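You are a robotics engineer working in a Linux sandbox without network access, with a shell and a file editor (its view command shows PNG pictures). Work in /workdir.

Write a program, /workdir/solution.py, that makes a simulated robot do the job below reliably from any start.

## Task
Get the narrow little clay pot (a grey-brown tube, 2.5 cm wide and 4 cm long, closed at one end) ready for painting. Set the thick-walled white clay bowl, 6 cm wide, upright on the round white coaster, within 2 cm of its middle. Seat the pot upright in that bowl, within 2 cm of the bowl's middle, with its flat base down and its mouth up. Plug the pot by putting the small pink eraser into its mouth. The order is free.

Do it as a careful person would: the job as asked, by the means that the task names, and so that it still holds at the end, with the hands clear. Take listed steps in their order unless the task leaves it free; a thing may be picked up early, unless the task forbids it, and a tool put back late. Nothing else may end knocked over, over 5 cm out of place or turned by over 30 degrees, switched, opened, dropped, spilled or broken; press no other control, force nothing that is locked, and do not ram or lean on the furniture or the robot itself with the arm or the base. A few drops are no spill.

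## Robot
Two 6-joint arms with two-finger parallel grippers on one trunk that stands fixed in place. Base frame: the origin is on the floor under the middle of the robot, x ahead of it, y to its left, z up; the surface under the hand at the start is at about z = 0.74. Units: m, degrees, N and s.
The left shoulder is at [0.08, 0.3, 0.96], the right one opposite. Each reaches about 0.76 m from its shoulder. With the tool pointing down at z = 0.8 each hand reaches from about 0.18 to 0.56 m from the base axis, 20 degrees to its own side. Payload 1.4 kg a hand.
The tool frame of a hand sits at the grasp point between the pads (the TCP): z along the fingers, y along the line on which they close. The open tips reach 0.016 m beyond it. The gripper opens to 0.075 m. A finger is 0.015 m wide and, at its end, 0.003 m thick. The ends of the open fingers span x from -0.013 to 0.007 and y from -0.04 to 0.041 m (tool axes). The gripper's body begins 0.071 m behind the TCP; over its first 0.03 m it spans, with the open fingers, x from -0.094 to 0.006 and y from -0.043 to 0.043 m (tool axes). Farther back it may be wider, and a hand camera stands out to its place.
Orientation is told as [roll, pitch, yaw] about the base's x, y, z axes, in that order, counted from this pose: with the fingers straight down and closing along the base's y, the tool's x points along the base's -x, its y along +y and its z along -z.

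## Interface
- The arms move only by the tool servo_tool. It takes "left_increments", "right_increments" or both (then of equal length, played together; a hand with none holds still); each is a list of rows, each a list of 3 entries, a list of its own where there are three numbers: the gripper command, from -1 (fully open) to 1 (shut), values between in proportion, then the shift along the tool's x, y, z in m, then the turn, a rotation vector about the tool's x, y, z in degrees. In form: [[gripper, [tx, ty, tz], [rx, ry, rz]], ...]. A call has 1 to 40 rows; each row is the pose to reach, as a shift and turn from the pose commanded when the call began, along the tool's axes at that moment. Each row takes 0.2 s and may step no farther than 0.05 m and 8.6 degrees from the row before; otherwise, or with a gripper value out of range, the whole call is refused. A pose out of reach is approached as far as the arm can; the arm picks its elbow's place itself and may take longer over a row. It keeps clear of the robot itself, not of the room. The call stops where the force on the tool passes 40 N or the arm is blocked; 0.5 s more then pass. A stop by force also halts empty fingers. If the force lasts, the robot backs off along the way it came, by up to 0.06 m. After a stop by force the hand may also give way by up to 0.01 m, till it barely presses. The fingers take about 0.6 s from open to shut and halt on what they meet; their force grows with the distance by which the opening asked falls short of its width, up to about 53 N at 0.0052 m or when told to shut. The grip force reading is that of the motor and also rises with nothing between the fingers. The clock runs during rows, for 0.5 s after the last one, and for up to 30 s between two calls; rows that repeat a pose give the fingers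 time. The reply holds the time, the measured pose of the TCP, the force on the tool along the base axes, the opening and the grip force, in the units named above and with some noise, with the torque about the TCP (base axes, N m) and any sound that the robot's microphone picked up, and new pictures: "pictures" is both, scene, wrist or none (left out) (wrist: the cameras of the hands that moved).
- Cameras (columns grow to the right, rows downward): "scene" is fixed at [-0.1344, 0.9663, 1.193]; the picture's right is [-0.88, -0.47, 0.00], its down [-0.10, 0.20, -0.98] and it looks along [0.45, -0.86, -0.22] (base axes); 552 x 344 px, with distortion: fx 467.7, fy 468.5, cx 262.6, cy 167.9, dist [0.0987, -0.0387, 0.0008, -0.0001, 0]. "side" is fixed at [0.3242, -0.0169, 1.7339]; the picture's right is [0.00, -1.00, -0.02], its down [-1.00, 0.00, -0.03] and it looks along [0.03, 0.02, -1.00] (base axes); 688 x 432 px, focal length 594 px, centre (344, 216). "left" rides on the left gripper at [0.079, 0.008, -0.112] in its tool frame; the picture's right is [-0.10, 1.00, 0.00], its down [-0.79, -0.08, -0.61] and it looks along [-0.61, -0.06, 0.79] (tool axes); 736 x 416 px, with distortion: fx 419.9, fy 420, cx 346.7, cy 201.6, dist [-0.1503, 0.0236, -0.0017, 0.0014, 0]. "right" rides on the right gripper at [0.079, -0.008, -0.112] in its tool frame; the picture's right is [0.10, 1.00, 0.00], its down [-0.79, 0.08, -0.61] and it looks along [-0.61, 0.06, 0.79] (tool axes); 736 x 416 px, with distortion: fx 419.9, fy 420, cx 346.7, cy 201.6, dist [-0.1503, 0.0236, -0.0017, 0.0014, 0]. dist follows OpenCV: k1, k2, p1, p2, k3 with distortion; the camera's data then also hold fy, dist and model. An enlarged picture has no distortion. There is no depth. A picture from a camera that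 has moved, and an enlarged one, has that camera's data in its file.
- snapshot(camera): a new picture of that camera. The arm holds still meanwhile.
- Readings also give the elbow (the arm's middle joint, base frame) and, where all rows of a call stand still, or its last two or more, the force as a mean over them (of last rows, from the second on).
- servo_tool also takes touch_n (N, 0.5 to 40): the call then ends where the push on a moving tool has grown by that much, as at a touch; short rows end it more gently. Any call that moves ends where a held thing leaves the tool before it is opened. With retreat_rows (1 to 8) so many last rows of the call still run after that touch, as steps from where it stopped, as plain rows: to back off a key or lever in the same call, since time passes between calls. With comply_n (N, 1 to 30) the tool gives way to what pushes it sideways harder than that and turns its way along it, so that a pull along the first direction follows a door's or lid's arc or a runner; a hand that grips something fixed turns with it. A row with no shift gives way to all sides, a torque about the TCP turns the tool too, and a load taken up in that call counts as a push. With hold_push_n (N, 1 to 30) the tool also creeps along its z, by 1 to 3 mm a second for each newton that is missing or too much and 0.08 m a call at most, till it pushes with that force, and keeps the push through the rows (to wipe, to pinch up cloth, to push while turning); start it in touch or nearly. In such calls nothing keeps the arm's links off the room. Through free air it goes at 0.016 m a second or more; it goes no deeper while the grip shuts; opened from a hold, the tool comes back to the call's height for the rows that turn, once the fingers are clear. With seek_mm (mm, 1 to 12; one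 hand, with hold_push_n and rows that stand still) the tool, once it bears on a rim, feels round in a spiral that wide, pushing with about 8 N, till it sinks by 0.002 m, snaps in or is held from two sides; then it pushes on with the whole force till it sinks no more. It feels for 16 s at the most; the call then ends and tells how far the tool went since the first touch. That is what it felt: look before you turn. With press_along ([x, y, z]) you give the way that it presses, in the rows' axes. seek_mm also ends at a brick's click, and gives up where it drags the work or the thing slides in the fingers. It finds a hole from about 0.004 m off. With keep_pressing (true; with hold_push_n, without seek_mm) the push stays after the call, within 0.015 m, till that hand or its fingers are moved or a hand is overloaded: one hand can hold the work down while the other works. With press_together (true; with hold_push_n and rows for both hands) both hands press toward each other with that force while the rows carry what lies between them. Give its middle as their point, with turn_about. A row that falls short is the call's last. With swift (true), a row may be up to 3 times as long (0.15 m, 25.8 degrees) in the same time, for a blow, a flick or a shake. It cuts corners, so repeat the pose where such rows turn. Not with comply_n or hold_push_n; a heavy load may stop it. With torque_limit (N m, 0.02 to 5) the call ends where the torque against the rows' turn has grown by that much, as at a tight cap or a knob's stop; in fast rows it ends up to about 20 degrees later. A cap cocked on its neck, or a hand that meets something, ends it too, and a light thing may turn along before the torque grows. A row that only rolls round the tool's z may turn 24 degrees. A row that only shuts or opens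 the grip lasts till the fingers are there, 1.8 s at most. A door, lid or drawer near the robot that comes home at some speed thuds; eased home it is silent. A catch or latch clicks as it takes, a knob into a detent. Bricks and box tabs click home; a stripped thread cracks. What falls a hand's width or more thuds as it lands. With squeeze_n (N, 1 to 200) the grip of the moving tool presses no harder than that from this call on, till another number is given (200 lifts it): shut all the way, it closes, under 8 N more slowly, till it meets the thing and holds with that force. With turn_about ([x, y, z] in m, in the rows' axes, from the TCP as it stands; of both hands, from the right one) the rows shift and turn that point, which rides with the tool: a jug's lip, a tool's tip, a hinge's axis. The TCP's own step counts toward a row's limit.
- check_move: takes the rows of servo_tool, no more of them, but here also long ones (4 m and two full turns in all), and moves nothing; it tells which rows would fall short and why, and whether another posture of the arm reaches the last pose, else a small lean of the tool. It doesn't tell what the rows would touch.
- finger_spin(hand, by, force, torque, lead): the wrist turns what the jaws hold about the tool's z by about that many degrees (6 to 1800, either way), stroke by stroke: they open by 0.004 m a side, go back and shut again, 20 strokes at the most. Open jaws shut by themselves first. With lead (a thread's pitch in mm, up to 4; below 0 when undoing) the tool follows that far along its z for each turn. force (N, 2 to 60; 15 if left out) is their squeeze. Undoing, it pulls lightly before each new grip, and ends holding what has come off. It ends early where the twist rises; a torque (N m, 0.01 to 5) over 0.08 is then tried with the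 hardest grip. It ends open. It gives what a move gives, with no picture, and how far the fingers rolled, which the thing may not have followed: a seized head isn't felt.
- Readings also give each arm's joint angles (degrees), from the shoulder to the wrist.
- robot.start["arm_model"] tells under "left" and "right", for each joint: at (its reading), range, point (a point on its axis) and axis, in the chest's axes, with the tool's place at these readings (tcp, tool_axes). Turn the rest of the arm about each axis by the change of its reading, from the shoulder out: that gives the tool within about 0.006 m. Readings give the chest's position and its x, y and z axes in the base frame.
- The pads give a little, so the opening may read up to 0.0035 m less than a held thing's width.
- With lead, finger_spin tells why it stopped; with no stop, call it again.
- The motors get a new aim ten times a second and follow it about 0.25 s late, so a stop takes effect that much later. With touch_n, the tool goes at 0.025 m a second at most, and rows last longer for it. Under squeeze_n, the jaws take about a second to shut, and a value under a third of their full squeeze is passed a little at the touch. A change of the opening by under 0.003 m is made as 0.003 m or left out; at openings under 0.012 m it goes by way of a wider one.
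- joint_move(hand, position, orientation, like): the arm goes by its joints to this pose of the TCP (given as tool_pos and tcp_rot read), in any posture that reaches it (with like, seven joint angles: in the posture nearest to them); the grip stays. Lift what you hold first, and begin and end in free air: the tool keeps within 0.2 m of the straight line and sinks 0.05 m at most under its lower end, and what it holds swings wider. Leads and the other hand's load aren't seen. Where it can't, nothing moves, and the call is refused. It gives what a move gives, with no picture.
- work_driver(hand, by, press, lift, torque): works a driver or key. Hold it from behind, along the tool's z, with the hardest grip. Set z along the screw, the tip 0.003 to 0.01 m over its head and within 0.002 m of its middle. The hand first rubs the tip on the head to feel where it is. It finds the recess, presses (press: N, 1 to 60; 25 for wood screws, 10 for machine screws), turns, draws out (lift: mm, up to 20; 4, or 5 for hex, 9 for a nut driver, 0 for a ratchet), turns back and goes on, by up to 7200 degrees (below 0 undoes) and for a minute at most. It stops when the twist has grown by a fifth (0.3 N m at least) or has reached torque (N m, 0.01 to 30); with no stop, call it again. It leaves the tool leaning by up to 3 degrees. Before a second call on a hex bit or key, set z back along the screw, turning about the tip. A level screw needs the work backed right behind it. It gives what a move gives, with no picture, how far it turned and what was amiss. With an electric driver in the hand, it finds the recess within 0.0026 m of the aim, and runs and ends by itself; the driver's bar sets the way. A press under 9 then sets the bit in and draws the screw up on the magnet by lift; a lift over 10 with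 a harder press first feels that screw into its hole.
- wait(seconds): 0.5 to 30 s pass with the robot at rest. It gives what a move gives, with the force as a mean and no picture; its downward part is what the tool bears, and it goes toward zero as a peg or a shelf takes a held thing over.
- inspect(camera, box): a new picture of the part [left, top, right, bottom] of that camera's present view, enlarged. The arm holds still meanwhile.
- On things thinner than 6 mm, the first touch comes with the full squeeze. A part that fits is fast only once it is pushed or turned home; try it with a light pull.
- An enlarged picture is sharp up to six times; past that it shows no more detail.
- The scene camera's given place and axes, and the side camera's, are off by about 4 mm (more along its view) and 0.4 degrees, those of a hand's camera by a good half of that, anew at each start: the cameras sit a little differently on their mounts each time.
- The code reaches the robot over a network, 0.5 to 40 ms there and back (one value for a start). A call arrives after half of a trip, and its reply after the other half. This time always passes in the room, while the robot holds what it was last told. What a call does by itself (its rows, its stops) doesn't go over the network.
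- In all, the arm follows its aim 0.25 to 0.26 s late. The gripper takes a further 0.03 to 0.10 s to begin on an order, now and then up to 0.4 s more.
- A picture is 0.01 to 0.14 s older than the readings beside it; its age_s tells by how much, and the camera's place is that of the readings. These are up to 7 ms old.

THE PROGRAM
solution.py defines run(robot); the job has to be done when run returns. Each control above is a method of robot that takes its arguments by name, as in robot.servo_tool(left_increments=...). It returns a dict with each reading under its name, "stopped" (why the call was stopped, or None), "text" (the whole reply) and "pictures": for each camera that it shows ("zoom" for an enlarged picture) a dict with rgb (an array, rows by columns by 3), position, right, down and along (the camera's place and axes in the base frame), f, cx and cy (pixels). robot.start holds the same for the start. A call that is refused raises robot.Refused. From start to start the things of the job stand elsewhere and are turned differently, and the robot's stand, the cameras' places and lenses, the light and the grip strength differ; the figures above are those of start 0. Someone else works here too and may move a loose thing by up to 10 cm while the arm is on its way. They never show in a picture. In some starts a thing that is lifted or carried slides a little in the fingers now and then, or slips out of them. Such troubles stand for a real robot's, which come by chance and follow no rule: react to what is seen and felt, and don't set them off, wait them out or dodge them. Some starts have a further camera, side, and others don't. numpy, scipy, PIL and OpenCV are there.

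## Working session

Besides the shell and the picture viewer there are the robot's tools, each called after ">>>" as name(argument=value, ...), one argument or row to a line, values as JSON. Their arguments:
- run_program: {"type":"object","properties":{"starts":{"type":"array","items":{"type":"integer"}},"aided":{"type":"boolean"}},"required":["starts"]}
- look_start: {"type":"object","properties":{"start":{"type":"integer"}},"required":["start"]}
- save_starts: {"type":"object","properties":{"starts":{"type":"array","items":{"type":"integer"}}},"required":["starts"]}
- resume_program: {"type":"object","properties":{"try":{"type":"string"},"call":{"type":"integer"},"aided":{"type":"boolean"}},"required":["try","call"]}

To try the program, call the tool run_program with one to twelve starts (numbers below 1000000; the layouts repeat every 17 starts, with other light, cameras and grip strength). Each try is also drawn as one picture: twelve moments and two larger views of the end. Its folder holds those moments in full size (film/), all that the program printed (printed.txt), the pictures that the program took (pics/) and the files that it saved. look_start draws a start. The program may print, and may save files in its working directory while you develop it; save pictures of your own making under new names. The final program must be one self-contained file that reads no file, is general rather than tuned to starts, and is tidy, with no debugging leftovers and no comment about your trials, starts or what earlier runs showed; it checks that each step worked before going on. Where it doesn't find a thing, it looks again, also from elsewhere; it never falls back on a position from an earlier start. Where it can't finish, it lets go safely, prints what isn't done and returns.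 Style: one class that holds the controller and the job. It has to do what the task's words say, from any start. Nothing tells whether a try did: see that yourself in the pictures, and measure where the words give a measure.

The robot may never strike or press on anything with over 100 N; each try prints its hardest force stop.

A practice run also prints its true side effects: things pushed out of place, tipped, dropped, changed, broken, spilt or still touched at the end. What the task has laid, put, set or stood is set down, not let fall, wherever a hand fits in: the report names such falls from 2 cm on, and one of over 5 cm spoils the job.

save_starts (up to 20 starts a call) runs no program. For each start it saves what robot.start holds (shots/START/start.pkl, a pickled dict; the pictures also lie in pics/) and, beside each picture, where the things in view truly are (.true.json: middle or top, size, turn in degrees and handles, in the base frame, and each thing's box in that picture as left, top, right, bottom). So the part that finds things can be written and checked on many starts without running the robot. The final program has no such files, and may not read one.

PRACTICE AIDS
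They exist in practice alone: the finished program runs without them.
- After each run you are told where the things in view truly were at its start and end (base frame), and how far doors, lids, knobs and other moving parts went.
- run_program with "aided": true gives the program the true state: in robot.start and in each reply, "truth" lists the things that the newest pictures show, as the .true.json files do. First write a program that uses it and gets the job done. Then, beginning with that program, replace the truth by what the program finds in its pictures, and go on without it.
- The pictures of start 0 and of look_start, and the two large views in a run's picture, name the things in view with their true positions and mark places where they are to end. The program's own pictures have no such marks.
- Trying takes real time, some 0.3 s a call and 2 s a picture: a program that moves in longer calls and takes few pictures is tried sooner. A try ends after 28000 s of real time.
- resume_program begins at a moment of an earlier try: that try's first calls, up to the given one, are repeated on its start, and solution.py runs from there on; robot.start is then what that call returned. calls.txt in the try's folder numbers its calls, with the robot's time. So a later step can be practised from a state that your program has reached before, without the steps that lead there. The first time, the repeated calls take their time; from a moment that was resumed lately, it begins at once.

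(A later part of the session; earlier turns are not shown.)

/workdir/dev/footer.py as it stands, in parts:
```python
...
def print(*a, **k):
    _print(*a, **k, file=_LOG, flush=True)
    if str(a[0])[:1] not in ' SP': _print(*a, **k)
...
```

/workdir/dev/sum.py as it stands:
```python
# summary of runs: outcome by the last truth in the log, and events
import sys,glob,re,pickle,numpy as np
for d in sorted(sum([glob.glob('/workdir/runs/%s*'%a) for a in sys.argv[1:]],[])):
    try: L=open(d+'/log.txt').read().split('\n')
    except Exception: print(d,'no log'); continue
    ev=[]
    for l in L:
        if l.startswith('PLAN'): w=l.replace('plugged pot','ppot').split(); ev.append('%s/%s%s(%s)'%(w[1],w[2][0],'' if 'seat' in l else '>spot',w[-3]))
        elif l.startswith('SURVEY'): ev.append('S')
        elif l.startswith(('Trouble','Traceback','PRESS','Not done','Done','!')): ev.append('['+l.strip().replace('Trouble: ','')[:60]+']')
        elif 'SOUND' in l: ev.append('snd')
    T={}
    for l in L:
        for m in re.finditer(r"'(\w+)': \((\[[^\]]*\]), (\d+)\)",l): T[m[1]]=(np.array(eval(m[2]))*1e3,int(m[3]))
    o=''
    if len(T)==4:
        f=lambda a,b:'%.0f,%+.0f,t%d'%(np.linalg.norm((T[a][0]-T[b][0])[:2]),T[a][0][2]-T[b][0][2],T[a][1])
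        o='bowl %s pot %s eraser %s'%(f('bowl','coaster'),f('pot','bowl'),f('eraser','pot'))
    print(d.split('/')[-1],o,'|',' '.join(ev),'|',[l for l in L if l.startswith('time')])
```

```bash
cd /workdir && cat src/b_relief.py src/c_things.py
```

```text
# ---------------------------------------------------------------- relief of the table

def cell_centres():
    x, y = (np.arange(a + CELL / 2, b, CELL) for a, b in AREA.T)
    return np.stack(np.meshgrid(x, y, indexing="ij"), -1)


def cell_index(points):
    """The cells under points; the border of the map continues outward."""
    return tuple(((np.clip(points[..., k], low, high - CELL / 2) - low) / CELL).astype(int)
                 for k, (low, high) in enumerate(AREA.T))


def look_up(relief, points):
    return relief[cell_index(points)]


def widen(relief, margin):
    """The greatest value within a margin of each cell."""
    cells = int(round(margin / CELL))
    disc = np.hypot(*np.mgrid[-cells:cells + 1, -cells:cells + 1]) < cells + 0.4
    return cv2.dilate(np.float32(relief), np.uint8(disc))


def stereo_depth(a, b):
    """A depth picture, looking about straight down from a, by comparison with b; and its relief."""
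    baseline = np.linalg.norm(b.p - a.p)
    x = unit(b.p - a.p)
    z = unit(x * x[2] - UP)
    height = a.p[2] - TABLE
    eye = Record(p=a.p, R=np.array([x, np.cross(z, x), z]).T, f=height / 0.0011, centre=np.zeros(2))
    shown = cell_centres()[::4, ::4][table_cover(a, 4 * CELL, 0.0012)]
    if len(shown) < 100:
        return None
    pixels = np.clip(project(eye, np.insert(shown, 2, TABLE, axis=1))[0], -450, 450)
    least = int(eye.f * baseline / a.p[2]) - 2
    count = 16 * int(np.ceil((eye.f * baseline / max(height - 0.2, 0.1) - least) / 16))
    eye.centre = np.array([least + count, 0]) - pixels.min(0)
    size = (pixels.max(0) + eye.centre).astype(int)
    images, masks = [], []
    for view in (a, b):
        grid = plane_to_picture(view, view.p + eye.R @ np.r_[-eye.centre, eye.f], x, eye.R[:, 1])
        ahead = grid[2, 0] * np.arange(size[0]) + grid[2, 1] * np.arange(size[1])[:, None] > -grid[2, 2]
        free = warp(view.free, grid, size, smooth=False) * ahead
        image = warp(cv2.GaussianBlur(log_colours(view.rgb), (0, 0), 0.7), grid, size)
        images.append(np.uint8(np.clip((image - np.log(12)) * 82, 0, 255)) * free[..., None])
        masks.append(cv2.erode(free, np.ones((7, 7))) > 0)
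    disparity = cv2.StereoSGBM_create(
        least, count, 5, P1=600, P2=4000, disp12MaxDiff=1, preFilterCap=31, uniquenessRatio=10,
        speckleWindowSize=80, speckleRange=2, mode=cv2.STEREO_SGBM_MODE_SGBM_3WAY
    ).compute(*images) / 16
    rows, cols = np.indices(disparity.shape)
    good = (disparity >= least) & masks[0] & masks[1][rows, np.maximum(cols - disparity.astype(int), 0)]
    depth = eye.f * baseline / np.maximum(disparity, 1) * good
    rays = np.c_[(np.c_[cols[good], rows[good]] - eye.centre) / eye.f, np.ones(good.sum())]
    points = eye.p + rays * depth[good][:, None] @ eye.R.T
    points = points[((points[:, :2] > AREA[0]) & (points[:, :2] < AREA[1])).all(1) & (points[:, 2] < TABLE + 0.175)]
    eye.depth, eye.relief = np.float16(depth), np.full(cell_centres().shape[:2], -1, np.float32)
    np.maximum.at(eye.relief, cell_index(points), np.float32(points[:, 2] - TABLE))
    return eye


def measure_relief(views):
    """Heights above the table (NaN where none is seen): typical ones and the greatest sure ones."""
    eyes = []
    for k, a in enumerate(views):
        for b in views[:k]:
            step = b.p - a.p
            if a.hand == b.hand and 0.04 < np.linalg.norm(step) < 0.115 and abs(unit(step)[2]) < 0.4:
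                eyes.append(stereo_depth(a, b))
    eyes = [eye for eye in eyes if eye is not None]
    require(eyes, "the table was not seen")
    layers = np.array([eye.relief for eye in eyes])
    raised = np.nonzero(layers > 0.012)
    points = np.c_[cell_centres()[raised[1:]], layers[raised] + TABLE]
    support, seen_through = np.zeros(len(points)), np.zeros(len(points))
    for eye in eyes:
        pixels, depth = project(eye, points)
        col, row = np.clip(np.round(pixels), 0, np.array(eye.depth.shape[::-1]) - 1).astype(int).T
        beyond = eye.depth[row, col] - depth
        support += np.abs(beyond) < 0.005
        seen_through += beyond > 0.008
    doubtful = (support < 2) | (support < seen_through)
    layers[tuple(index[doubtful] for index in raised)] = -1
    layers = -np.sort(-layers, axis=0)
    count = (layers > -0.015).sum(0)
    typical = np.take_along_axis(layers, count[None] // 2 % len(layers), 0)[0]
    greatest = np.where(layers[0] > 0.05, layers[0], np.take_along_axis(layers, count[None] // 4, 0)[0])
    return np.where(count > 0, typical, np.nan), np.where(count > 0, greatest, np.nan)


def cautious(relief):
    """A relief to steer by. Stereo shows tall things only in part, so they are filled out, and
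    wide unseen parts behind the table's front edge count as tall."""
    unseen = np.isnan(relief)
    wide = widen(widen(~unseen, 0.012) == 0, 0.012) > 0
    behind_edge = np.cumsum(~unseen, axis=0) > 20
    relief = np.nan_to_num(relief)
    tall = relief > 0.075
    labels, count = ndimage.label(widen(tall, 0.008))
    filled = np.where(tall, 0, relief)
    for cluster in (tall & (labels == k + 1) for k in range(count)):
        if cluster.sum() > 20:
            hull = cv2.convexHull(np.int32(np.argwhere(cluster)[:, ::-1]))
            inside = widen(cv2.fillConvexPoly(np.zeros(relief.shape), hull, 1), 0.014) > 0
            filled[inside] = min(1.4 * np.percentile(relief[cluster], 90), TALL)
    gap, nearest = ndimage.distance_transform_edt(unseen, CELL, return_indices=True)
    guessed = np.maximum(filled, widen(filled, 0.004)[tuple(nearest)] * (gap < 0.016))
    return np.where(wide & behind_edge, TALL, np.where(unseen, guessed, filled))


def table_marks(views):
    """How much each cell differs in colour from those around it; flat things show by this alone."""
    grid = np.r_[AREA[0] + CELL / 2, TABLE], [0, CELL, 0], [CELL, 0, 0]
    total, count = 0, 0
    for view in views:
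        seen = cv2.erode(np.uint8(table_cover(view, CELL, 0.001)), np.ones((9, 9)))
        colours = warp(cv2.GaussianBlur(log_colours(view.rgb), (0, 0), 1), plane_to_picture(view, *grid),
                       seen.shape[::-1])
        contrast = np.linalg.norm(colours - cv2.GaussianBlur(colours, (0, 0), 2), axis=2)
        total, count = total + contrast * seen, count + seen
    return total / np.maximum(count, 1)


def plain_spots(views, relief, count):
    """Places apart from each other where the table is bare and free of marks, the best first."""
    marks = (table_marks(views) - 0.07).clip(0, 0.08)
    unseen = widen(widen(~np.isnan(relief), 0.006) == 0, 0.056) > 0
    heights = np.nan_to_num(relief)
    cost = 50 * widen(marks, 0.016) + 15 * widen(marks, 0.026)
    cost += 100 * widen(cv2.blur(heights, (5, 5)), 0.026) + 10 * widen(heights, 0.06)
    from_tall = ndimage.distance_transform_edt(cautious(relief) < 0.075, CELL)
    cost += 20 * (0.14 - from_tall).clip(0) + 2 * (widen(heights, 0.036) > 0.008)
    cost[unseen | (widen(heights, 0.026) > 0.008) | (from_tall < 0.07)] = np.inf
    centres, spots = cell_centres(), []
    cost[(centres[..., 0] > 0.64) | (np.abs(centres[..., 1]) > 0.32)] = np.inf
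    while len(spots) < count and np.isfinite(cost.min()):
        spots.append((centres.reshape(-1, 2)[cost.argmin()], cost.min()))
        cost[np.linalg.norm(centres - spots[-1][0], axis=2) < 0.04] = np.inf
    return spots


def clearance(relief):
    """A function that tells, up to 24 mm, how far points keep from the relief."""
    widths = [0.0, 0.002, 0.004, 0.006, 0.008, 0.012, 0.018, 0.024]
    relief = np.where(relief < 0.0045, -0.004, relief)
    layers = [widen(relief, width).ravel() for width in widths]

    def of(points):
        cells = np.ravel_multi_index(cell_index(points), relief.shape)
        height, gap = np.float32(points[..., 2] - TABLE), np.float32(widths[-1])
        for layer, beside in zip(layers, [-1.0] + widths):
            gap = np.minimum(gap, np.maximum(height - layer[cells], beside))
        return gap
    return of


# ---------------------------------------------------------------- things

def height_of(name):
    return SHAPES[name].parts[-1][-1][1] / 1000


def radius_of(name):
    return max(r for part in SHAPES[name].parts for r, _ in part) / 1000


def extent(name):
    return max(radius_of(name), height_of(name) / 2)


def floor_of(name):
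    return SHAPES[name].hollow[0][1] / 1000


def make_pose(p, axis=UP):
    """A thing's pose: the middle of its base, and the axis from there to its top."""
    return Record(p=np.array(p, float), axis=unit(np.array(axis, float)))


def on_axis(pose, height):
    return pose.p + height * pose.axis


def middle(name, pose):
    return on_axis(pose, height_of(name) / 2)


def resting(name, place, axis=UP):
    """The pose of a thing that rests on the table with its middle over a place."""
    rise = height_of(name) / 2 if abs(axis[2]) > 0.7 else radius_of(name) - 0.0004
    return make_pose(np.r_[place[:2], TABLE + rise] - height_of(name) / 2 * np.array(axis), axis)


def tilted(pose, degrees, count):
    """Poses that lean by so many degrees from a pose, each to another side."""
    sides = turn(pose.axis, np.linspace(0, 2 * np.pi, count, endpoint=False)) @ frame(pose.axis)[:, 0]
    return [make_pose(pose.p, axis) for axis in turn(sides, np.radians(degrees)) @ pose.axis]


def lathe(profile, pose, count=48):
    """Rings of points around a pose's axis, for a profile in mm."""
    r, h = np.array(profile, float).T[:, :, None] / 1000
    angle = np.linspace(0, 2 * np.pi, count, endpoint=False)
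    local = np.stack([r * np.cos(angle), r * np.sin(angle), h + 0 * angle], -1)
    return pose.p + local @ frame(pose.axis).T


def hull_points(name, pose):
    return lathe(np.concatenate(SHAPES[name].parts), pose, 24).reshape(-1, 3)


def resample(line, lengths, spacing):
    """Evenly spaced points along a line whose pieces have the given lengths."""
    along = np.r_[0, np.cumsum(lengths)]
    even = np.arange(spacing / 2, along[-1], spacing)
    return np.stack([np.interp(even, along, column) for column in line.T], -1)


def heights_of(name, pose):
    """A relief that holds only this thing."""
    shape = SHAPES[name]
    profile = np.array([(0, 0)] + sum(shape.parts, []) + shape.hollow[::-1], float)
    profile = np.vstack([profile, (0, profile[-1, 1])])
    profile = resample(profile, np.linalg.norm(np.diff(profile, axis=0), axis=1), 1.0)
    points = lathe(profile, pose, 180).reshape(-1, 3)
    relief = np.zeros(cell_centres().shape[:2])
    np.maximum.at(relief, cell_index(points), points[:, 2] - TABLE)
    return relief


def footprint(name, pose, margin):
    return widen(heights_of(name, pose), margin) > 0


def outline(name, pose, view):
    """Points on a thing's edges as the view sees them, with their normals there and kinds."""
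    shape, pieces, hulls = SHAPES[name], [], []
    spacing = 0.06 * radius_of(name) + 0.0005

    def add(line, kind, shown):
        """A closed line whose outside lies to the right in the picture."""
        pixels, depth = project(view, np.vstack([line, line[:1]]))
        lengths = np.linalg.norm(np.diff(pixels, axis=0), axis=1) * depth.mean() / view.f
        even = resample(np.c_[np.vstack([line, line[:1]]), pixels], lengths, spacing)
        tangents = unit(np.roll(even[:, 3:], -1, 0) - np.roll(even[:, 3:], 1, 0))
        normals = tangents[:, ::-1] * [1, -1]
        normals *= np.sign(((even[:, 3:] - even[:, 3:].mean(0)) * normals).sum())
        keep = shown(even[:, :3], even[:, 3:])
        pieces.append(np.c_[even[:, :3], normals, np.full(len(even), kind)][keep])

    for part in shape.parts:
        points = lathe(part, pose).reshape(-1, 3)
        pixels = np.float32(project(view, points)[0])
        corners = cv2.convexHull(pixels, returnPoints=False)[:, 0]
        hulls.append((points[corners], pixels[corners]))
    for line, _ in hulls[:2]:
        add(line, STEP, lambda points, pixels: np.array([
            all(cv2.pointPolygonTest(other, tuple(pixel), False) < 0
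                for other_line, other in hulls if other_line is not line) for pixel in pixels], bool))
    for radius, height, (outward, upward), kind in shape.rings:
        def facing(points, pixels):
            normals = outward * unit(points - on_axis(pose, height / 1000)) + upward * pose.axis
            return (unit(normals) * unit(view.p - points)).sum(1) > 0.3
        add(lathe([(radius, height)], pose)[0], kind, facing)
    pieces = np.vstack(pieces)
    return pieces[:, :3], pieces[:, 3:5], pieces[:, 5]


def over_relief(eyes, points, relief):
    """Which lines from eyes to points pass over the relief."""
    steps = np.arange(0.004, 0.15, 0.003)[:, None]
    rays = points[..., None, :] + unit(eyes - points)[..., None, :] * steps
    ahead = steps[:, 0] < np.linalg.norm(eyes - points, axis=-1)[..., None] - 0.03
    return (look_up(relief, rays) * ahead < np.maximum(rays[..., 2] - TABLE, 0.01)).all(-1)


def in_sight(view, points, relief):
    """Which points the view shows, hidden neither by a hand nor by the relief."""
    pixels, depth = project(view, points)
    inside = (sample(view.valid, pixels, smooth=False) > 0) & (depth > 0.03)
    return inside & over_relief(view.p, points, relief) & ~blocked(view.parts, view.p, points, 0.0007)


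def find_edges(view, points, normals, kinds, reach):
    """The four clearest edges across each point: offsets (m), weights, and change with a shift."""
    pixels, depth = project(view, points)
    scale = view.f / depth.mean()
    step = max(0.7, 0.00015 * scale)
    offsets = step * np.arange(-int(reach * scale / step) - 3, int(reach * scale / step) + 4)
    tangents = normals[:, ::-1] * [1, -1]
    grid = pixels[:, None] + normals[:, None] * offsets[:, None]
    colours = np.mean([log_colours(sample(view.rgb, grid + tangents[:, None] * side * scale))
                       for side in np.linspace(-0.0008, 0.0008, 7)], 0)
    slope = ndimage.gaussian_filter1d(colours, 1.3, 1, order=1)
    tint = slope - slope.mean(2, keepdims=True)
    strength = np.sqrt(slope.mean(2) ** 2 + 3 * (tint ** 2).sum(2))
    strength[kinds == DARK_INSIDE] = slope.mean(2)[kinds == DARK_INSIDE]
    width = max(1.3, 0.0004 * scale / step)
    line = ndimage.gaussian_filter1d(colours.mean(2), width, 1, order=2) * width
    strength[kinds == DARK_LINE] = line[kinds == DARK_LINE]
    strength = np.maximum(strength, 0)
    sharp = strength - 0.7 * ndimage.uniform_filter1d(strength, 13, 1)
    before, at, after = strength[:, :-2], strength[:, 1:-1], strength[:, 2:]
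    peaks = np.maximum(sharp[:, 1:-1], 0) * ((at > before) & (at >= after))
    peaks *= sample(view.valid, grid[:, 1:-1], smooth=False)
    between = 0.5 * (before - after) / np.minimum(before + after - 2 * at, -1e-9)
    best = np.argsort(-peaks, 1)[:, :4]
    weights = np.take_along_axis(peaks, best, 1) ** 2
    places = np.take_along_axis(offsets[1:-1] + step * np.clip(between, -1, 1), best, 1)
    across = np.c_[normals, -(normals * (pixels - view.centre)).sum(1) / view.f] @ view.R.T
    return places * depth[:, None] / view.f, weights / (weights + 0.008 ** 2), across


def match_edges(offsets, weights, change, start, tolerance, search):
    """The parameters (in standard deviations of their prior) that put most points on edges."""
    def nearness(moves, width):
        gaps = offsets - ((moves - start) @ change.T)[..., None]
        return weights * np.exp(-0.5 * (gaps / width) ** 2)

    def value(moves, width):
        return 4 * worth * nearness(moves, width).max(-1).sum(-1) - 0.5 * (moves ** 2).sum(-1)

    def refine(moves):
        weighted = change.T * worth / tolerance ** 2
        for width in tolerance * np.array([2, 2, 1.5, 1.5, 1, 1, 1, 1]):
            shares = nearness(moves, width)
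            shares /= shares.sum(1, keepdims=True) + 0.15
            moves = np.linalg.solve((weighted * shares.sum(1)) @ change + np.eye(len(start)),
                                    weighted @ (shares * (offsets + (change @ start)[:, None])).sum(1))
        return moves

    worth = 0.3 * min(1.0, 60 / len(offsets))
    starts = [start]
    if search:
        trials = np.random.default_rng(0).normal(size=(800, len(start))) * 1.3
        starts += list(trials[np.argsort(-value(trials, 2 * tolerance))[:6]])
    best = max(map(refine, starts), key=lambda moves: value(moves, tolerance))
    return best, nearness(best, tolerance).max(1)


def fit_thing(name, pose, views, spread, relief, slack=0.0003):
    """The pose that fits the views, the share of its edges that are found, and their count.

    The columns of spread are the likely shifts of the thing's middle, and turns about it."""
    moves, fitted = np.zeros(spread.shape[1]), pose
    tolerance = np.hypot(slack, SHAPES[name].roughness / 1000)
    for search in (True, False, False):
        found = []
        for view in views:
            points, normals, kinds = outline(name, fitted, view)
            seen = in_sight(view, points, relief)
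            if seen.sum() > 5:
                reach = 3 * tolerance + (2.5 * np.abs(spread[:3]).max() if search else 0.0005)
                offsets, weights, across = find_edges(view, points[seen], normals[seen], kinds[seen], reach)
                levers = np.cross(points[seen] - middle(name, fitted), across)
                found.append((offsets, weights, np.c_[across, levers] @ spread))
        if not found:
            return Record(pose=pose, share=0.0, count=0)
        moves, hits = match_edges(*map(np.concatenate, zip(*found)), moves, tolerance, search)
        step = spread @ moves
        axis = turn_by(step[3:]) @ pose.axis
        fitted = make_pose(middle(name, pose) + step[:3] - axis * height_of(name) / 2, axis)
    return Record(pose=fitted, share=hits.mean(), count=len(hits))


def loose(shift, rise, tilt, yaw=0.0):
    """A spread for a fit in the base frame; angles in degrees."""
    return np.diag(np.r_[shift, shift, rise, np.radians([tilt, tilt, yaw])])


def likely_poses(name, relief, axes, count):
    """Resting poses of a thing, with one of these axes, that the relief looks most like, and their costs."""
    centre = cell_centres()[100, 100]
    half = int((extent(name) + 0.01) / CELL)
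    crop = (slice(100 - half, 101 + half),) * 2
    relief = np.float32(np.pad(np.clip(np.nan_to_num(relief), 0, height_of(name) + 0.012), half))
    costs = []
    for axis in axes:
        pose = resting(name, centre, axis)
        model = cv2.morphologyEx(heights_of(name, pose), cv2.MORPH_CLOSE, np.ones((9, 9)))[crop]
        model = cv2.GaussianBlur(cv2.dilate(model, np.ones((3, 3))) + model, (0, 0), 0.8) / 2
        weight = 0.4 * footprint(name, pose, 0)[crop] + 0.6 * footprint(name, pose, 0.01)[crop]
        costs.append(cv2.matchTemplate(relief, np.float32(model), cv2.TM_SQDIFF, mask=np.float32(weight))
                     / ((model * weight) ** 2).sum())
    cost = np.min(costs, 0)
    dips = np.argwhere(cost == ndimage.minimum_filter(cost, 9))
    dips = dips[np.argsort(cost[tuple(dips.T)])[:count]]
    return [(resting(name, cell_centres()[i, j], axes[np.argmin([c[i, j] for c in costs])]), cost[i, j])
            for i, j in dips]


def fit_fingers(view, p, R):
    """The shift of the open fingers, in the tool's axes, from where their camera expects them."""
    edges = np.array([np.linspace(*finger_points(edge, side, view.opening), 10)
                      for side in (-1, 1) for edge in FINGER_EDGES])
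    moves, spread = np.zeros(3), 0.002
    for search in (True, False, False):
        points = p + (edges + spread * moves) @ R.T
        normals = unit(np.gradient(project(view, points)[0], axis=1))[..., ::-1] * [1, -1]
        offsets, weights, across = find_edges(view, points.reshape(-1, 3), normals.reshape(-1, 2),
                                              np.full(edges[..., 0].size, STEP), 0.008)
        moves, hits = match_edges(offsets, weights, spread * across @ R, moves, 0.0003, search)
    return spread * moves, hits.mean()


def best_views(views, name, pose, relief, count):
    """The views that show a thing most fully and largest."""
    size = np.array([radius_of(name), height_of(name)]) * 1000
    points = lathe([size * (1, 0.4), size * (1, 0.9)], pose, 8).reshape(-1, 3)
    worth = [in_sight(view, points, relief).mean() * view.f / np.linalg.norm(view.p - pose.p)
             for view in views]
    return [views[i] for i in np.argsort(worth)[::-1][:count] if worth[i] > 0]


def redness(view, points, size):
    """How much redder than the picture as a whole patches of this size around points look."""
    pixels, depth = project(view, points)
    patches = pixels[:, None] + np.mgrid[-2:3, -2:3].reshape(2, -1).T * size / 4 * view.f / depth.mean()
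    here, around = log_colours(sample(view.rgb, patches)), log_colours(view.rgb[::8, ::8].copy())
    return np.median(here @ [1, -1, 0], axis=1) - np.median(around @ [1, -1, 0])


def is_pink(views, point):
    return bool(views) and np.median([redness(view, point[None], 0.005) for view in views]) > PINK


def mouth_views(pot, views, relief):
    """The views that look into a pot's mouth."""
    points = on_axis(pot, np.arange(0.040, 0.045, 0.001)[:, None])
    return [view for view in views
            if unit(view.p - points[0]) @ pot.axis > 0.1 and in_sight(view, points, relief).all()]


def plug_top(pot, views, relief):
    """How far from a pot's base the pink in its mouth ends; None if the mouth is not pink."""
    points = on_axis(pot, np.arange(0.040, 0.075, 0.001)[:, None])
    mouths, tops = [], []
    for view in views:
        red, steepness = redness(view, points, 0.002), unit(view.p - points[0]) @ pot.axis
        mouths.append(red[:2].mean())
        pink = np.cumprod(red > 0.5 * mouths[-1]).sum()
        if mouths[-1] > PINK and steepness < 0.92 and in_sight(view, points[:pink + 2], relief).all():
            tops.append(0.0395 + pink / 1000 - 0.006 * np.tan(np.arcsin(steepness)))
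    return np.percentile(tops, 25) if tops and np.median(mouths) > PINK else None
```

```bash
cd /workdir && cat dev/footer.py | head -150; python dev/sum.py 029; awk 'length > 120 {print FILENAME": "FNR": "length}' src/*.py
```

```text
# ======== development logging
import pickle as _pk, time as _tm, traceback as _tb
np.set_printoptions(precision=1, suppress=True, linewidth=200)
_LOG = open('log.txt', 'w'); _print = print
def print(*a, **k):
    _print(*a, **k, file=_LOG, flush=True)
    if str(a[0])[:1] not in ' SP': _print(*a, **k)
_D = Record(ims=[], job=None, quiet=False, truth={}, log=[], dumps=0, cmd=[])
_N = {'round clay coaster': 'coaster', 'clay pinch bowl': 'bowl', 'tall clay pot': 'pot', 'pink eraser': 'eraser'}
def _draw(view, name, pose, relief, text):
    pts, n, k = outline(name, pose, view); px = project(view, pts)[0]; seen = in_sight(view, pts, relief)
    c = project(view, middle(name, pose)); r = (radius_of(name) * 1.1 + height_of(name) * .4 + .008) * view.f / c[1]; S = 240
    s = S / 2 / r; M = np.array([[s, 0, S / 2 - s * c[0][0]], [0, s, S / 2 - s * c[0][1]]])
    im = cv2.warpAffine(view.rgb, M, (S, S), flags=cv2.INTER_LINEAR); im = np.uint8(np.clip(im * (220 / max(np.percentile(im, 98), 1)), 0, 255))
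    for p, kk, ss in zip(np.clip(px @ M[:, :2].T + M[:, 2], -999, 999), k, seen):
        cv2.circle(im, (int(p[0] * 16), int(p[1] * 16)), 12, [(0, 255, 0), (0, 255, 255), (255, 255, 0)][int(kk)] if ss else (255, 0, 0), -1, cv2.LINE_AA, 4)
    cv2.putText(im, text, (2, 13), 0, .45, (0, 0, 0), 3); cv2.putText(im, text, (2, 13), 0, .45, (255, 255, 255), 1)
    return im
_fit = fit_thing
def fit_thing(name, pose, views, spread, relief, *a, **k):
    f = _fit(name, pose, views, spread, relief, *a, **k)
    if _D.quiet: _D.cands.append(f)
    else:
        n = len(_D.ims)
        print('    fit#%d %s share %.2f n %d moved' % (n, name, f.share, f.count), (middle(name, f.pose) - middle(name, pose)) * 1e3,
              'turned %.1f tilt %.1f base' % (degrees_between(f.pose.axis, pose.axis), degrees_between(f.pose.axis, UP)), (f.pose.p - [0, 0, TABLE]) * 1e3)
        for v in views[:2]: _D.ims.append(_draw(v, name, f.pose, relief, '%d %s %.2f' % (n, v.hand[0], f.share)))
        if len(views) < 3:
            slim = [Record(**{**{q: w for q, w in vars(v).items() if q not in ('free', 'modes', 'grey')}, 'rgb': cv2.imencode('.jpg', v.rgb, [cv2.IMWRITE_JPEG_QUALITY, 97])[1], 'valid': cv2.imencode('.png', v.valid)[1]}) for v in views]
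            _D.log.append((n, name, pose, slim, spread, cv2.imencode('.png', np.uint8(np.clip(relief * 1000, 0, 255)))[1], f, dict(_D.truth)))
    return f
def _wrap(name, before=None, after=None):
    old = getattr(PotJob, name)
    def new(self, *a, **k):
        s = before(self, *a, **k) if before else None
        try: r = old(self, *a, **k)
        except RuntimeError:
            if name == 'survey': after(self, None, s)
            if name == 'glide': after(self, False, s, *a)
            raise
        if after: after(self, r, s, *a, **k)
        return r
    setattr(PotJob, name, new)
def _sb(J, *a): _D.quiet = True
def _sa(J, r, s, *a):
    _D.quiet = False
    print('SURVEY', {k: (middle(k, v) * 1e3, v.axis) if not is_upright(v) else middle(k, v) * 1e3 for k, v in J.things.items()}, 'seats', {h: v * 1e3 for h, v in J.seats.items()})
    im = cv2.applyColorMap(np.clip(J.relief() / .05 * 200 + 30, 0, 255).astype(np.uint8), cv2.COLORMAP_TURBO)[::-1, ::-1]
    cv2.imwrite('relief%d.png' % _D.dumps, im)
    _pk.dump({**{k: v for k, v in vars(J).items() if k not in ('robot', 'views', 'reading')}, 'reading': {k: v for k, v in J.reading.items() if k != 'pictures'}}, open('state%d.pkl' % _D.dumps, 'wb')); _D.dumps += 1
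_wrap('survey', _sb, _sa)
def _ga(J, r, s, goals, *a, **k):
    if _D.quiet and r is None: return
    for h, (p, R) in goals.items():
        q, Q = J.tool(h); print('  glide', h[0], 'to', (p - [0, 0, TABLE]) * 1e3, 'by', (p - s[h]) * 1e3, 'miss', (q - p) * 1e3, '%.1f' % np.degrees(np.linalg.norm(rotation_vector(Q @ R.T))), 'F', np.array(J.reading[h + '_wrist_force']), 'w %.1f' % (J.opening(h) * 1e3), J.reading.get('stopped') or '', '' if r is None else 'FALSE')
_wrap('glide', lambda J, goals, *a, **k: {h: J.tool(h)[0] for h in goals}, _ga)
def _news():
    n = {k: (t['centre'], t['tilt']) for k, t in _D.truth.items() if _D.last.get(k) != (t['centre'], t['tilt'])}; _D.last.update(n); return n or ''
def _la(J, V, s, hands, *a):
    out = []
    for v, (p0, R0) in zip(V, s):
        p, R = J.tool(v.hand); out += [v.hand[0] + ('' if v.located else ' UNLOCATED'), (p - p0) * 1e3, '%.1f' % np.degrees(np.linalg.norm(rotation_vector(R @ R0.T)))]
    print('   look', *out, _news())
_D.last = {}
_wrap('look', lambda J, hands, *a: [J.tool(h) for h in hands], _la)
def _ea(J, r, s, h, p, R, *a):
    if len(_D.cmd) == s[1]: return
    q, Q = J.tool(h); print('  settle', h[0], 'by', (p - s[0]) * 1e3, 'miss', (q - p) * 1e3, '%.1f' % np.degrees(np.linalg.norm(rotation_vector(Q @ R.T))), 'calls', len(_D.cmd) - s[1])
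_wrap('settle', lambda J, h, *a: (J.tool(h)[0], len(_D.cmd)), _ea)
def _kb(J, h, p, *a): _D.trace = []; return p
def _ka(J, r, s, *a): print('  sink', None if r is None else '%.1f' % (r * 1e3), *[(t - s) * 1e3 for t in _D.trace]); _D.trace = []
_D.trace = []
_wrap('sink', _kb, _ka)
_wrap('nudge', None, lambda J, r, s, h, *a: _D.trace.append(J.tool(h)[0]))
def _pa(J, r, s, *a):
    print('PLAN', r.name, r.hand, 'lean %.0f' % np.degrees(np.arctan2(-r.grip.axis[0], -r.grip.axis[2])), 'z', np.round(r.R[:, 2], 2).tolist(), '->', 'seat' if r.stop is None else (middle(r.name, r.stop) * 1e3, r.stop.axis), 'v %.2f' % r.value, 't %.0f' % J.reading['clock'])
_wrap('next_carry', None, _pa)
_wrap('set_fingers', None, lambda J, r, s, h, o, **k: print('  fingers', h[0], '%.1f -> %.1f' % (o * 1e3, J.opening(h) * 1e3), 'force', J.reading[h + '_gripper_force'], J.reading.get('stopped') or ''))
_wrap('pick', None, lambda J, r, s, *a: print(' PICKED'))
def _ua(J, r, s, *a):
    if J.pot in J.things and J.things[J.pot].p[2] > TABLE + .01 and J.last_name == J.pot: print(' SEAT used', s * 1e3, 'base', (J.things[J.pot].p - J.things['bowl'].p) * 1e3, 'lean', np.degrees(J.things[J.pot].axis[:2]), 'true tilt', _D.truth.get('pot', {}).get('tilt'), 'bowl yaw', _D.truth.get('bowl', {}).get('yaw'))
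    else: print(' PUT')
def _ub(J): J.last_name = J.held.name; return J.level_offset
_wrap('put', _ub, _ua)
_wrap('outlook', None, lambda J, r, s, *a: print('  outlook', r and (r[0] * 1e3, r[1][:, 2])))
_wrap('press_plug', lambda J: print('PRESS'))
_wrap('destination', None, lambda J, r, s: print('  dest', r.support, r.place.p * 1e3, 'score %.2f' % r.score, 'z', np.round(r.R[:, 2], 2).tolist(), 'free %.1f' % (J.free_length() * 1e3)))
def _fb(J, *a): _D.cands = []
def _fa(J, r, s, name, *a):
    C = sorted(zip(_D.cands, _D.costs), key=lambda c: c[1] - c[0].share)
    print('   find', name, r, *['| %.2f-%.2f n%d %s t%.0f' % (f.share, c, f.count, np.int32(middle(name, f.pose) * 1e3), degrees_between(f.pose.axis, UP)) for k, (f, c) in enumerate(C) if all(np.linalg.norm(f.pose.p - g.pose.p) > .005 for g, _ in C[:k])][:3])
_D.cands = []
_wrap('find', _fb, _fa)
_wrap('guesses', None, lambda J, r, s, *a: setattr(_D, 'costs', [g[2] for g in r]))
_pt = plug_top
def plug_top(*a):
    r = _pt(*a); print('   plug top', r and round(r * 1e3, 1)); return r
class _Robot:
    def __init__(s, r): s.r = r; s.start = r.start; s.Refused = r.Refused
    def __getattr__(s, n):
        def call(**k):
            r = getattr(s.r, n)(**k)
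            for t in r.get('truth') or []:
                if t['name'] in _N: _D.truth[_N[t['name']]] = t
            _D.cmd.append((n, k, {q: w for q, w in r.items() if q not in ('pictures', 'truth')}))
            for line in r['text'].split('\n'):
                if 'heard' in line.lower(): print('  SOUND', line[:200])
                if 'leant' in line or 'out of reach' in line: print('! ' + line[:150])
            return r
        return call
_run = run
def run(robot):
    t0 = _tm.time()
    try: _run(_Robot(robot))
    except Exception: print(_tb.format_exc())
    import resource; print("time %.0f cpu %.0f mem %d" % (_tm.time() - t0, _tm.process_time(), resource.getrusage(resource.RUSAGE_SELF).ru_maxrss // 1024))
    for k in range(0, len(_D.ims), 48):
        ims = _D.ims[k:k + 48]; ims += [ims[0] * 0] * (-len(ims) % 8)
        cv2.imwrite('fits%d.jpg' % (k // 48), np.vstack([np.hstack(ims[i:i + 8]) for i in range(0, len(ims), 8)])[..., ::-1])
    _pk.dump(_D.log, open('fits.pkl', 'wb')); _pk.dump(_D.cmd, open('cmd.pkl', 'wb'))
029_start43 bowl 2,+13,t0 pot 1,+21,t2 eraser 0,+11,t2 | S pot/r>spot(0.07) eraser/l(0.94) bowl/l(0.30) ppot/r(1.22) ppot/r(1.21) ppot/r(1.19) [Done.] | ['time 791 cpu 126 mem 315']
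029_start44 bowl 1,+13,t0 pot 1,+21,t2 eraser 0,+11,t1 | S pot/l>spot(0.41) eraser/l(1.24) bowl/l(1.20) ppot/l(1.26) [Done.] | ['time 622 cpu 95 mem 322']
029_start45 bowl 1,+13,t0 pot 1,+21,t1 eraser 1,+11,t1 | S pot/l>spot(0.31) eraser/l(0.33) bowl/l(0.92) ppot/l(1.17) [Done.] | ['time 578 cpu 85 mem 314']
029_start46 bowl 1,+13,t0 pot 1,+21,t3 eraser 1,+15,t4 | S pot/l>spot(0.34) eraser/l>spot(0.77) eraser/l(1.23) bowl/l(1.20) ppot/l(1.25) ppot/l(1.25) [Done.] | ['time 875 cpu 149 mem 319']
029_start47 bowl 0,+13,t0 pot 1,+21,t1 eraser 1,+12,t2 | S pot/l>spot(0.49) eraser/l(0.95) eraser/l(1.23) [the pot was not where it had been] S eraser/r>spot(0.47) eraser/l(1.20) bowl/l(0.27) ppot/l(1.22) [Done.] | ['time 1039 cpu 204 mem 373']
029_start48 bowl 1,+13,t0 pot 2,+21,t1 eraser 0,+11,t1 | S pot/l>spot(0.83) eraser/l(0.83) bowl/l(0.78) ppot/l(1.11) [Done.] | ['time 579 cpu 86 mem 316']
029_start49 bowl 1,+13,t0 pot 1,+21,t2 eraser 1,+14,t2 | S pot/r>spot(0.16) pot/l>spot(0.58) pot/l>spot(0.73) eraser/r>spot(0.79) eraser/r(1.00) bowl/l(0.95) [the bowl slipped from the fingers] S bowl/l(0.47) ppot/r(1.20) ppot/r(1.22) [Done.] | ['time 1197 cpu 238 mem 398']
029_start50 bowl 4,+13,t0 pot 1,+21,t1 eraser 1,+11,t2 | S pot/l>spot(0.25) eraser/l(0.56) bowl/l(0.56) ppot/l(1.19) ppot/r(1.17) [Done.] | ['time 776 cpu 123 mem 314']
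029_start51 bowl 4,+13,t0 pot 1,+21,t2 eraser 1,+18,t2 | S pot/r>spot(0.44) eraser/l(1.02) bowl/l(1.18) ppot/l(1.21) ppot/r(1.20) [Done.] | ['time 791 cpu 119 mem 321']
029_start52 bowl 2,+13,t0 pot 1,+21,t3 eraser 1,+12,t2 | S pot/l>spot(0.46) eraser/l(1.09) bowl/l(1.21) [the bowl slipped from the fingers] S bowl/l(0.20) ppot/l(1.23) ppot/l(1.17) [Done.] | ['time 865 cpu 162 mem 362']
029_start53 bowl 3,+13,t0 pot 1,+21,t3 eraser 1,+15,t3 | S pot/l>spot(0.34) eraser/l(0.38) bowl/l(0.03) ppot/l(1.20) [Done.] | ['time 671 cpu 107 mem 325']
029_start55 bowl 3,+13,t0 pot 1,+21,t3 eraser 1,+11,t2 | S pot/r>spot(0.37) eraser/r(0.92) bowl/r(1.22) ppot/r(1.24) ppot/r(1.19) [Done.] | ['time 774 cpu 128 mem 347']
```

```bash
cd /workdir && ls runs/029_start47 runs/029_start47/film | head -60; head -c 9000 runs/029_start47/log.txt
```

```text
runs/029_start47:
calls.txt
cmd.pkl
film
film.png
fits.pkl
fits0.jpg
fits1.jpg
fits2.jpg
log.txt
pics
printed.txt
relief0.png
relief1.png
solution.py
state0.pkl
state1.pkl

runs/029_start47/film:
00_0s.png
01_23s.png
02_69s.png
03_96s.png
04_117s.png
05_149s.png
06_182s.png
07_230s.png
08_292s.png
09_369s.png
10_431s.png
11_535s.png
   find bowl True | 0.54-0.04 n772 [467 109 749] t1 | 0.25-0.21 n720 [690 230 749] t0 | 0.33-0.39 n755 [716 445 749] t0
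   find coaster True | 0.50-0.05 n949 [493 -18 743] t0 | 0.23-0.20 n677 [461 105 743] t1 | 0.18-0.20 n684 [459 111 743] t0
   find pot True | 0.63-0.04 n966 [ 456 -101  752] t89 | 0.49-0.04 n933 [ 456 -101  752] t90 | 0.28-0.17 n659 [463  98 752] t90
   find eraser True | 0.90-0.06 n413 [535 135 752] t1 | 0.49-0.14 n449 [540 134 747] t90 | 0.47-0.14 n444 [538 135 747] t90
SURVEY {'bowl': array([467.5, 109.7, 749.9]), 'coaster': array([493.7, -18.5, 743.3]), 'pot': (array([ 456.3, -101.5,  752.5]), array([0., 1., 0.])), 'eraser': array([535.8, 135.9, 752. ])} seats {'left': array([-1.6, -0.6,  2.9]), 'right': array([ 0.7,  1.6, -2.4])}
PLAN pot left lean -45 z [0.11, -0.7, -0.7] -> (array([539., 215., 760.]), array([0., 0., 1.])) v 0.49 t 23
  glide r to [ 330. -340.  240.] by [-187.7  -58.2  -14.2] miss [-0.7 -0.2  0.5] 0.6 F [ 4.3 -0.9  1.6] w 74.8  
  fingers l 40.6 -> 40.9 force 0.1 
  glide l to [455.1 -91.7  65.9] by [ -63.2 -363.  -203.8] miss [0.4 1.4 0. ] 0.3 F [-5.2  4.8  0.9] w 40.9  
   look l [ 1.   3.1 -2.7] 0.8 {'bowl': ([0.467, 0.112, 0.751], 0), 'coaster': ([0.495, -0.015, 0.744], 0), 'pot': ([0.458, -0.097, 0.753], 88), 'eraser': ([0.535, 0.14, 0.753], 0)}
    fit#0 pot share 0.73 n 140 moved [-0.3 -0.2  0.1] turned 1.3 tilt 88.8 base [ 455.7 -121.7   12.1]
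  glide l to [454.7 -92.   39.1] by [ -1.8  -4.9 -24.1] miss [0.4 1.9 0.3] 0.1 F [ 0.9 -0.5  1.4] w 40.9  
  settle l by [ -1.8  -4.9 -24.1] miss [0.4 1.9 0.3] 0.1 calls 1
   look l [ 0.3  0.1 -0. ] 0.0 
    fit#1 pot share 0.74 n 120 moved [-0.1  0.1  0.1] turned 1.4 tilt 88.6 base [ 455.5 -121.6   12.1]
  glide l to [454.6 -91.9  21.1] by [ -0.8  -2.  -18.2] miss [0.6 0.9 1.3] 0.1 F [-3.3  2.6  2. ] w 40.9  
  settle l by [ -0.8  -2.  -18.2] miss [ 1.4 -0.2  2.3] 0.5 calls 4
   look l [-0.1 -0.1 -0.3] 0.0 
    fit#2 pot share 0.70 n 113 moved [-0.2  0.6  0.3] turned 1.5 tilt 88.6 base [ 455.2 -121.    12.2]
  fingers l 0.0 -> 23.8 force 17.9 
  glide l to [456.1 -91.6  43. ] by [ 0.  0. 20.] miss [ 0.2  0.4 -1.5] 0.1 F [ 0.9 -0.4 -1.8] w 23.8  
 PICKED
   look l [-0.3 -0.3 -0. ] 0.0 {'pot': ([0.461, -0.097, 0.77], 88)}
    fit#3 pot share 0.84 n 108 moved [ 1.6  0.6 -1. ] turned 1.1 tilt 87.5 base [ 458.9 -120.4   29.6]
  dest None [539. 215. 740.] score 0.67 z [-0.0, -0.63, -0.78] free 14.5
  glide l to [456.  -91.6  71.5] by [ 0.  0. 30.] miss [-0.1  0.6 -2.1] 0.1 F [-0.6  0.3 -3.4] w 23.8  
  glide l to [540.5 223.4  71.5] by [ 84.6 314.5   2.1] miss [-0.9  1.1 -1.9] 0.6 F [-6.1 -1.3  0.3] w 23.8  
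  glide l to [540.5 223.4  52.1] by [  0.9  -1.1 -17.4] miss [-0.9  0.4 -0.6] 0.7 F [0.9 0.3 0.5] w 23.8  
  outlook (array([356.8, 159. , 876.9]), array([ 0.5,  0.2, -0.8]))
  glide r to [356.8 159.  136.9] by [  28.5  499.1 -103.5] miss [-0.5  0.5  0.7] 0.2 F [ -4.8 -12.   -0.9] w 74.8  
   look l [-2.6 -3.1  0.6] 0.6 r [ 0.3 -0.7 -3.6] 0.4 {'pot': ([0.536, 0.214, 0.782], 6)}
    fit#4 pot share 0.80 n 191 moved [ 1.9  0.1 -0.1] turned 1.1 tilt 5.8 base [536.6 212.5  21.5]
  glide l to [539.  223.1  35.3] by [  2.4   2.5 -16.4] miss [-0.2 -0.7  0.6] 0.2 F [-10.1  -3.9   3.6] w 23.8  
  settle l by [  2.4   2.5 -16.4] miss [-0.2 -0.7  0.6] 0.2 calls 1
   look l [ 0.4 -1.   0.1] 0.1 r [ 0.1  0.1 -0. ] 0.0 {'pot': ([0.538, 0.215, 0.766], 6)}
    fit#6 pot share 0.80 n 247 moved [ 0.1 -0.3 -0. ] turned 0.2 tilt 5.9 base [539.2 213.    5.8]
  sink 1.4 [ 0.3 -0.7  1.4] [ 0.7 -0.3  1.4]
  fingers l 40.6 -> 40.9 force 0.0 
  glide l to [539.7 223.   77.6] by [ 0.  0. 45.] miss [ 0.4 -0.1 -0.2] 0.1 F [ 0.  -0.8 -2.2] w 40.9  
   look l [-0.   0.2 -0.2] 0.0 r [-0.1 -0.  -0.1] 0.0 {'pot': ([0.538, 0.22, 0.761], 0)}
    fit#8 pot share 0.82 n 260 moved [0.7 0.9 0.3] turned 0.8 tilt 0.8 base [539.9 216.    0.3]
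 PUT
PLAN eraser left lean 15 z [0.23, 0.13, -0.96] -> seat v 0.95 t 110
  glide r to [ 330. -340.  240.] by [ -27.  -499.3  105.8] miss [ 0.6 -1.1 -1. ] 0.3 F [-2.7  0.3 -1.1] w 74.8  
  fingers l 32.0 -> 31.9 force 0.0 
  glide l to [532.8 134.3  72.3] by [ -7.6 -89.4  -5.5] miss [-1.5  0.2 -0.2] 0.6 F [ 1.1 -0.2 -1.4] w 31.9  
   look l [ 0.   1.1 -0.2] 0.2 
    fit#10 eraser share 0.95 n 68 moved [-0.2 -0.1  0.1] turned 0.2 tilt 0.2 base [535.6 135.8   0.1]
  glide l to [532.7 134.2  45.5] by [  1.4  -1.4 -26.4] miss [-0.6  1.7  0.2] 0.2 F [-6.7  3.   0.7] w 31.9  
  settle l by [  1.4  -1.4 -26.4] miss [-0.6  1.7  0.2] 0.2 calls 1
   look l [0.2 0.2 0. ] 0.1 
    fit#11 eraser share 0.95 n 68 moved [ 0.  -0.1 -0.1] turned 0.2 tilt 0.2 base [535.6 135.7  -0.1]
  glide l to [532.7 134.1  27.3] by [  0.4  -1.9 -18.5] miss [-1.6  0.4  0.1] 0.3 F [-4.9  1.4  1.7] w 31.9  
  settle l by [  0.4  -1.9 -18.5] miss [0.1 0.1 1.3] 0.3 calls 2
   look l [0.2 0.3 0.2] 0.0 
    fit#12 eraser share 0.93 n 69 moved [ 0.1  0.1 -0.3] turned 0.2 tilt 0.2 base [535.7 135.8  -0.3]
  fingers l 0.0 -> 15.1 force 15.6 
  glide l to [532.4 135.7  50.5] by [ 0.  0. 20.] miss [ 0.5  0.6 -0.3] 0.3 F [ 1.2 -0.4 -3.2] w 15.1  
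 PICKED
   look l [ 0.  -0.1 -0.1] 0.0 {'bowl': ([0.469, 0.111, 0.751], 0), 'pot': ([0.546, 0.214, 0.761], 0), 'eraser': ([0.534, 0.141, 0.772], 4)}
    fit#13 eraser share 0.81 n 49 moved [ 0.2 -0.3 -2.2] turned 4.1 tilt 4.6 base [536.4 138.1  17.2]
  dest None [491. 185. 740.] score 1.18 z [0.18, -0.08, -0.98] free 16.9
  glide l to [533.  136.2  60.1] by [ 0.  0. 10.] miss [ 0.4  0.1 -1.2] 0.1 F [ 0.9 -0.5 -2.5] w 15.1  
  glide l to [489.9 186.1  60.1] by [-43.4  49.8   1.2] miss [ 0.  -0.   0.6] 0.4 F [ 5.4 -1.8 -0.4] w 15.1  
  glide l to [489.9 186.1  55.1] by [-0.   0.  -5.6] miss [ 1.3 -0.3  2.1] 0.4 F [-0.3 -1.5  1.8] w 15.1  
  outlook (array([412.8, -12.6, 889. ]), array([ 0.2,  0.5, -0.8]))
  glide r to [412.8 -12.6 149. ] by [ 81.7 328.3 -90.4] miss [ 0.6 -1.  -0.2] 0.4 F [-3.4 -1.9  0.2] w 74.8  
   look l [ 0.6 -1.7  0.2] 0.2 r [ 1.4 -0.5 -0.1] 0.3 {'eraser': ([0.493, 0.188, 0.779], 5)}
    fit#14 eraser share 0.85 n 95 moved [0.2 1.2 2.3] turned 1.8 tilt 1.4 base [492.9 184.6  26.3]
  glide l to [489.8 184.7  35. ] by [ -1.9   0.4 -22.1] miss [-0.4 -0.   0.9] 0.1 F [ 1.2 -0.1  0.6] w 15.1  
  settle l by [ -1.9   0.4 -22.1] miss [-0.4 -0.   0.9] 0.1 calls 1
   look l [-0.1  0.1 -0.7] 0.1 r [-0.   0.2  0.1] 0.0 {'eraser': ([0.49, 0.189, 0.757], 5)}
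    fit#16 eraser share 0.86 n 94 moved [-0.2  0.3 -0.2] turned 0.3 tilt 1.9 base [490.2 185.5   4.3]
  sink 0.3 [ 1.5 -0.4  2.7] [ 0.  -0.1  0.3]
  fingers l 32.0 -> 31.9 force 0.1 
  glide l to [491.4 184.2  77.4] by [ 0.  0. 45.] miss [ 0.9  0.  -0.3] 0.1 F [ 1.2  0.4 -1.1] w 31.9  
   look l [-0.   0.1 -0.2] 0.1 r [-0.  -0.1 -0.1] 0.0 {'eraser': ([0.491, 0.189, 0.753], 0)}
    fit#18 eraser share 0.96 n 139 moved [0.6 0.7 0.3] turned 0.2 tilt 0.2 base [491.5 185.7   0.3]
 PUT
PLAN eraser left lean 15 z [0.24, -0.09, -0.97] -> seat v 1.23 t 165
  glide r to [ 330. -340.  240.] by [ -85.  -326.4   90.8] miss [ 0.   1.4 -0.2] 0.2 F [-3.3  0.9 -1.5] w 74.8  
  fingers l 32.0 -> 31.9 force 0.1 
  glide l to [488.5 186.9  72.7] by [-4.   2.6 -4.6] miss [-0.5 -0.2 -0.6] 0.5 F [ 4.6 -1.5 -1. ] w 31.9  
   look l [-0.3 -0.2 -0.1] 0.1 
    fit#20 eraser share 0.97 n 67 moved [ 0.1 -0.   0. ] turned 0.1 tilt 0.1 base [491.7 185.7   0. ]
  glide l to [488.6 186.8  45.5] by [  0.9   0.3 -26.6] miss [-1.4 -0.3 -0.1] 0.5 F [0.  0.4 1.6] w 31.9  
  settle l by [  0.9   0.3 -26.6] miss [-1.4 -0.3 -0.1] 0.5 calls 1
   look l [-0.   0.1  0.1] 0.0 
    fit#21 eraser share 0.97 n 68 moved [ 0.1 -0.  -0. ] turned 0.1 tilt 0.1 base [491.8 185.6  -0. ]
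  glide l to [488.7 186.8  27.4] by [  1.5   0.2 -18.1] miss [-0.9  0.1  0.4] 0.2 F [-0.2  0.9  1.9] w 31.9  
  settle l by [  1.5   0.2 -18.1] miss [-0.9  0.1  0.4] 0.2 calls 1
   look l [-0.   0.1  0. ] 0.0 
    fit#22 eraser share 0.97 n 69 moved [ 0.  -0.1 -0.1] turned 0.1 tilt 0.1 base [491.8 185.6  -0.1]
  fingers l 0.0 -> 15.1 force 15.3 
  glide l to [487.9 186.7  48.1] by [ 0.  0. 20.] miss [ 1.7 -0.8  0.7] 0.2 F [ 0.1  0.4 -1.8] w 15.1  
 PICKED
   look l [-0.  0. -0.] 0.0 {'eraser': ([0.493, 0.189, 0.774], 0)}
    fit#23 eraser share 0.89 n 47 moved [ 1.   0.7 -1.6] turned 1.2 tilt 1.5 base [494.7 185.2  19. ]
  dest pot [539.5 215.8 771.3] score 1.18 z [0.24, -0.03, -0.97] free 13.7
  glide l to [489.5 186.   78.8] by [ 0.  0. 30.] miss [ 1.1 -0.5  0.7] 0.2 F [ 0.   0.  -1.4] w 15.1  
  glide l to [534.7 215.4  92.2] by [44.1 29.9 12.6] miss [-0. -1. -0.] 0.2 F [-7.4  0.7  0.1] w 15.1  
  outlook (array([448.3,  -0.1, 941.4]), array([ 0.2,  0.5, -0.8]))
  glide r to [448.3  -0.1 201.4] by [117.6 339.1 -38.5] miss [ 0.2 -1.3  0.4] 0.4 F [-3.9 -2.7 -0.5] w 74.8  
   look l [ 0.1 -0.8  0.1] 0.1 r [0.2 0.5 0.7] 0.1 {'eraser': ([0.537, 0.217, 0.817], 1)}
    fit#24 eraser share 0.84 n 86 moved [-1.5 -0.8  1.8] turned 0.1 tilt 0.8 base [538.4 213.4  64.1]
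    fit#26 pot share 0.24 n 295 moved [ 0.4 -4.8  0.2] turned 0.3 tilt 0.3 base [540.  211.    0.2]
 
```

```bash
cd /workdir && python - <<'E'
import cv2, numpy as np
ims=[cv2.imread('runs/029_start47/film/'+n) for n in ['03_96s.png','04_117s.png','05_149s.png','06_182s.png']]
print(ims[0].shape)
cv2.imwrite('view/f47.png', np.vstack([np.hstack(ims[:2]),np.hstack(ims[2:])]))
E
cat runs/029_start47/printed.txt
```

```text
(400, 640, 3)
Trouble: the pot was not where it had been
Done.
time 1039 cpu 204 mem 373
```

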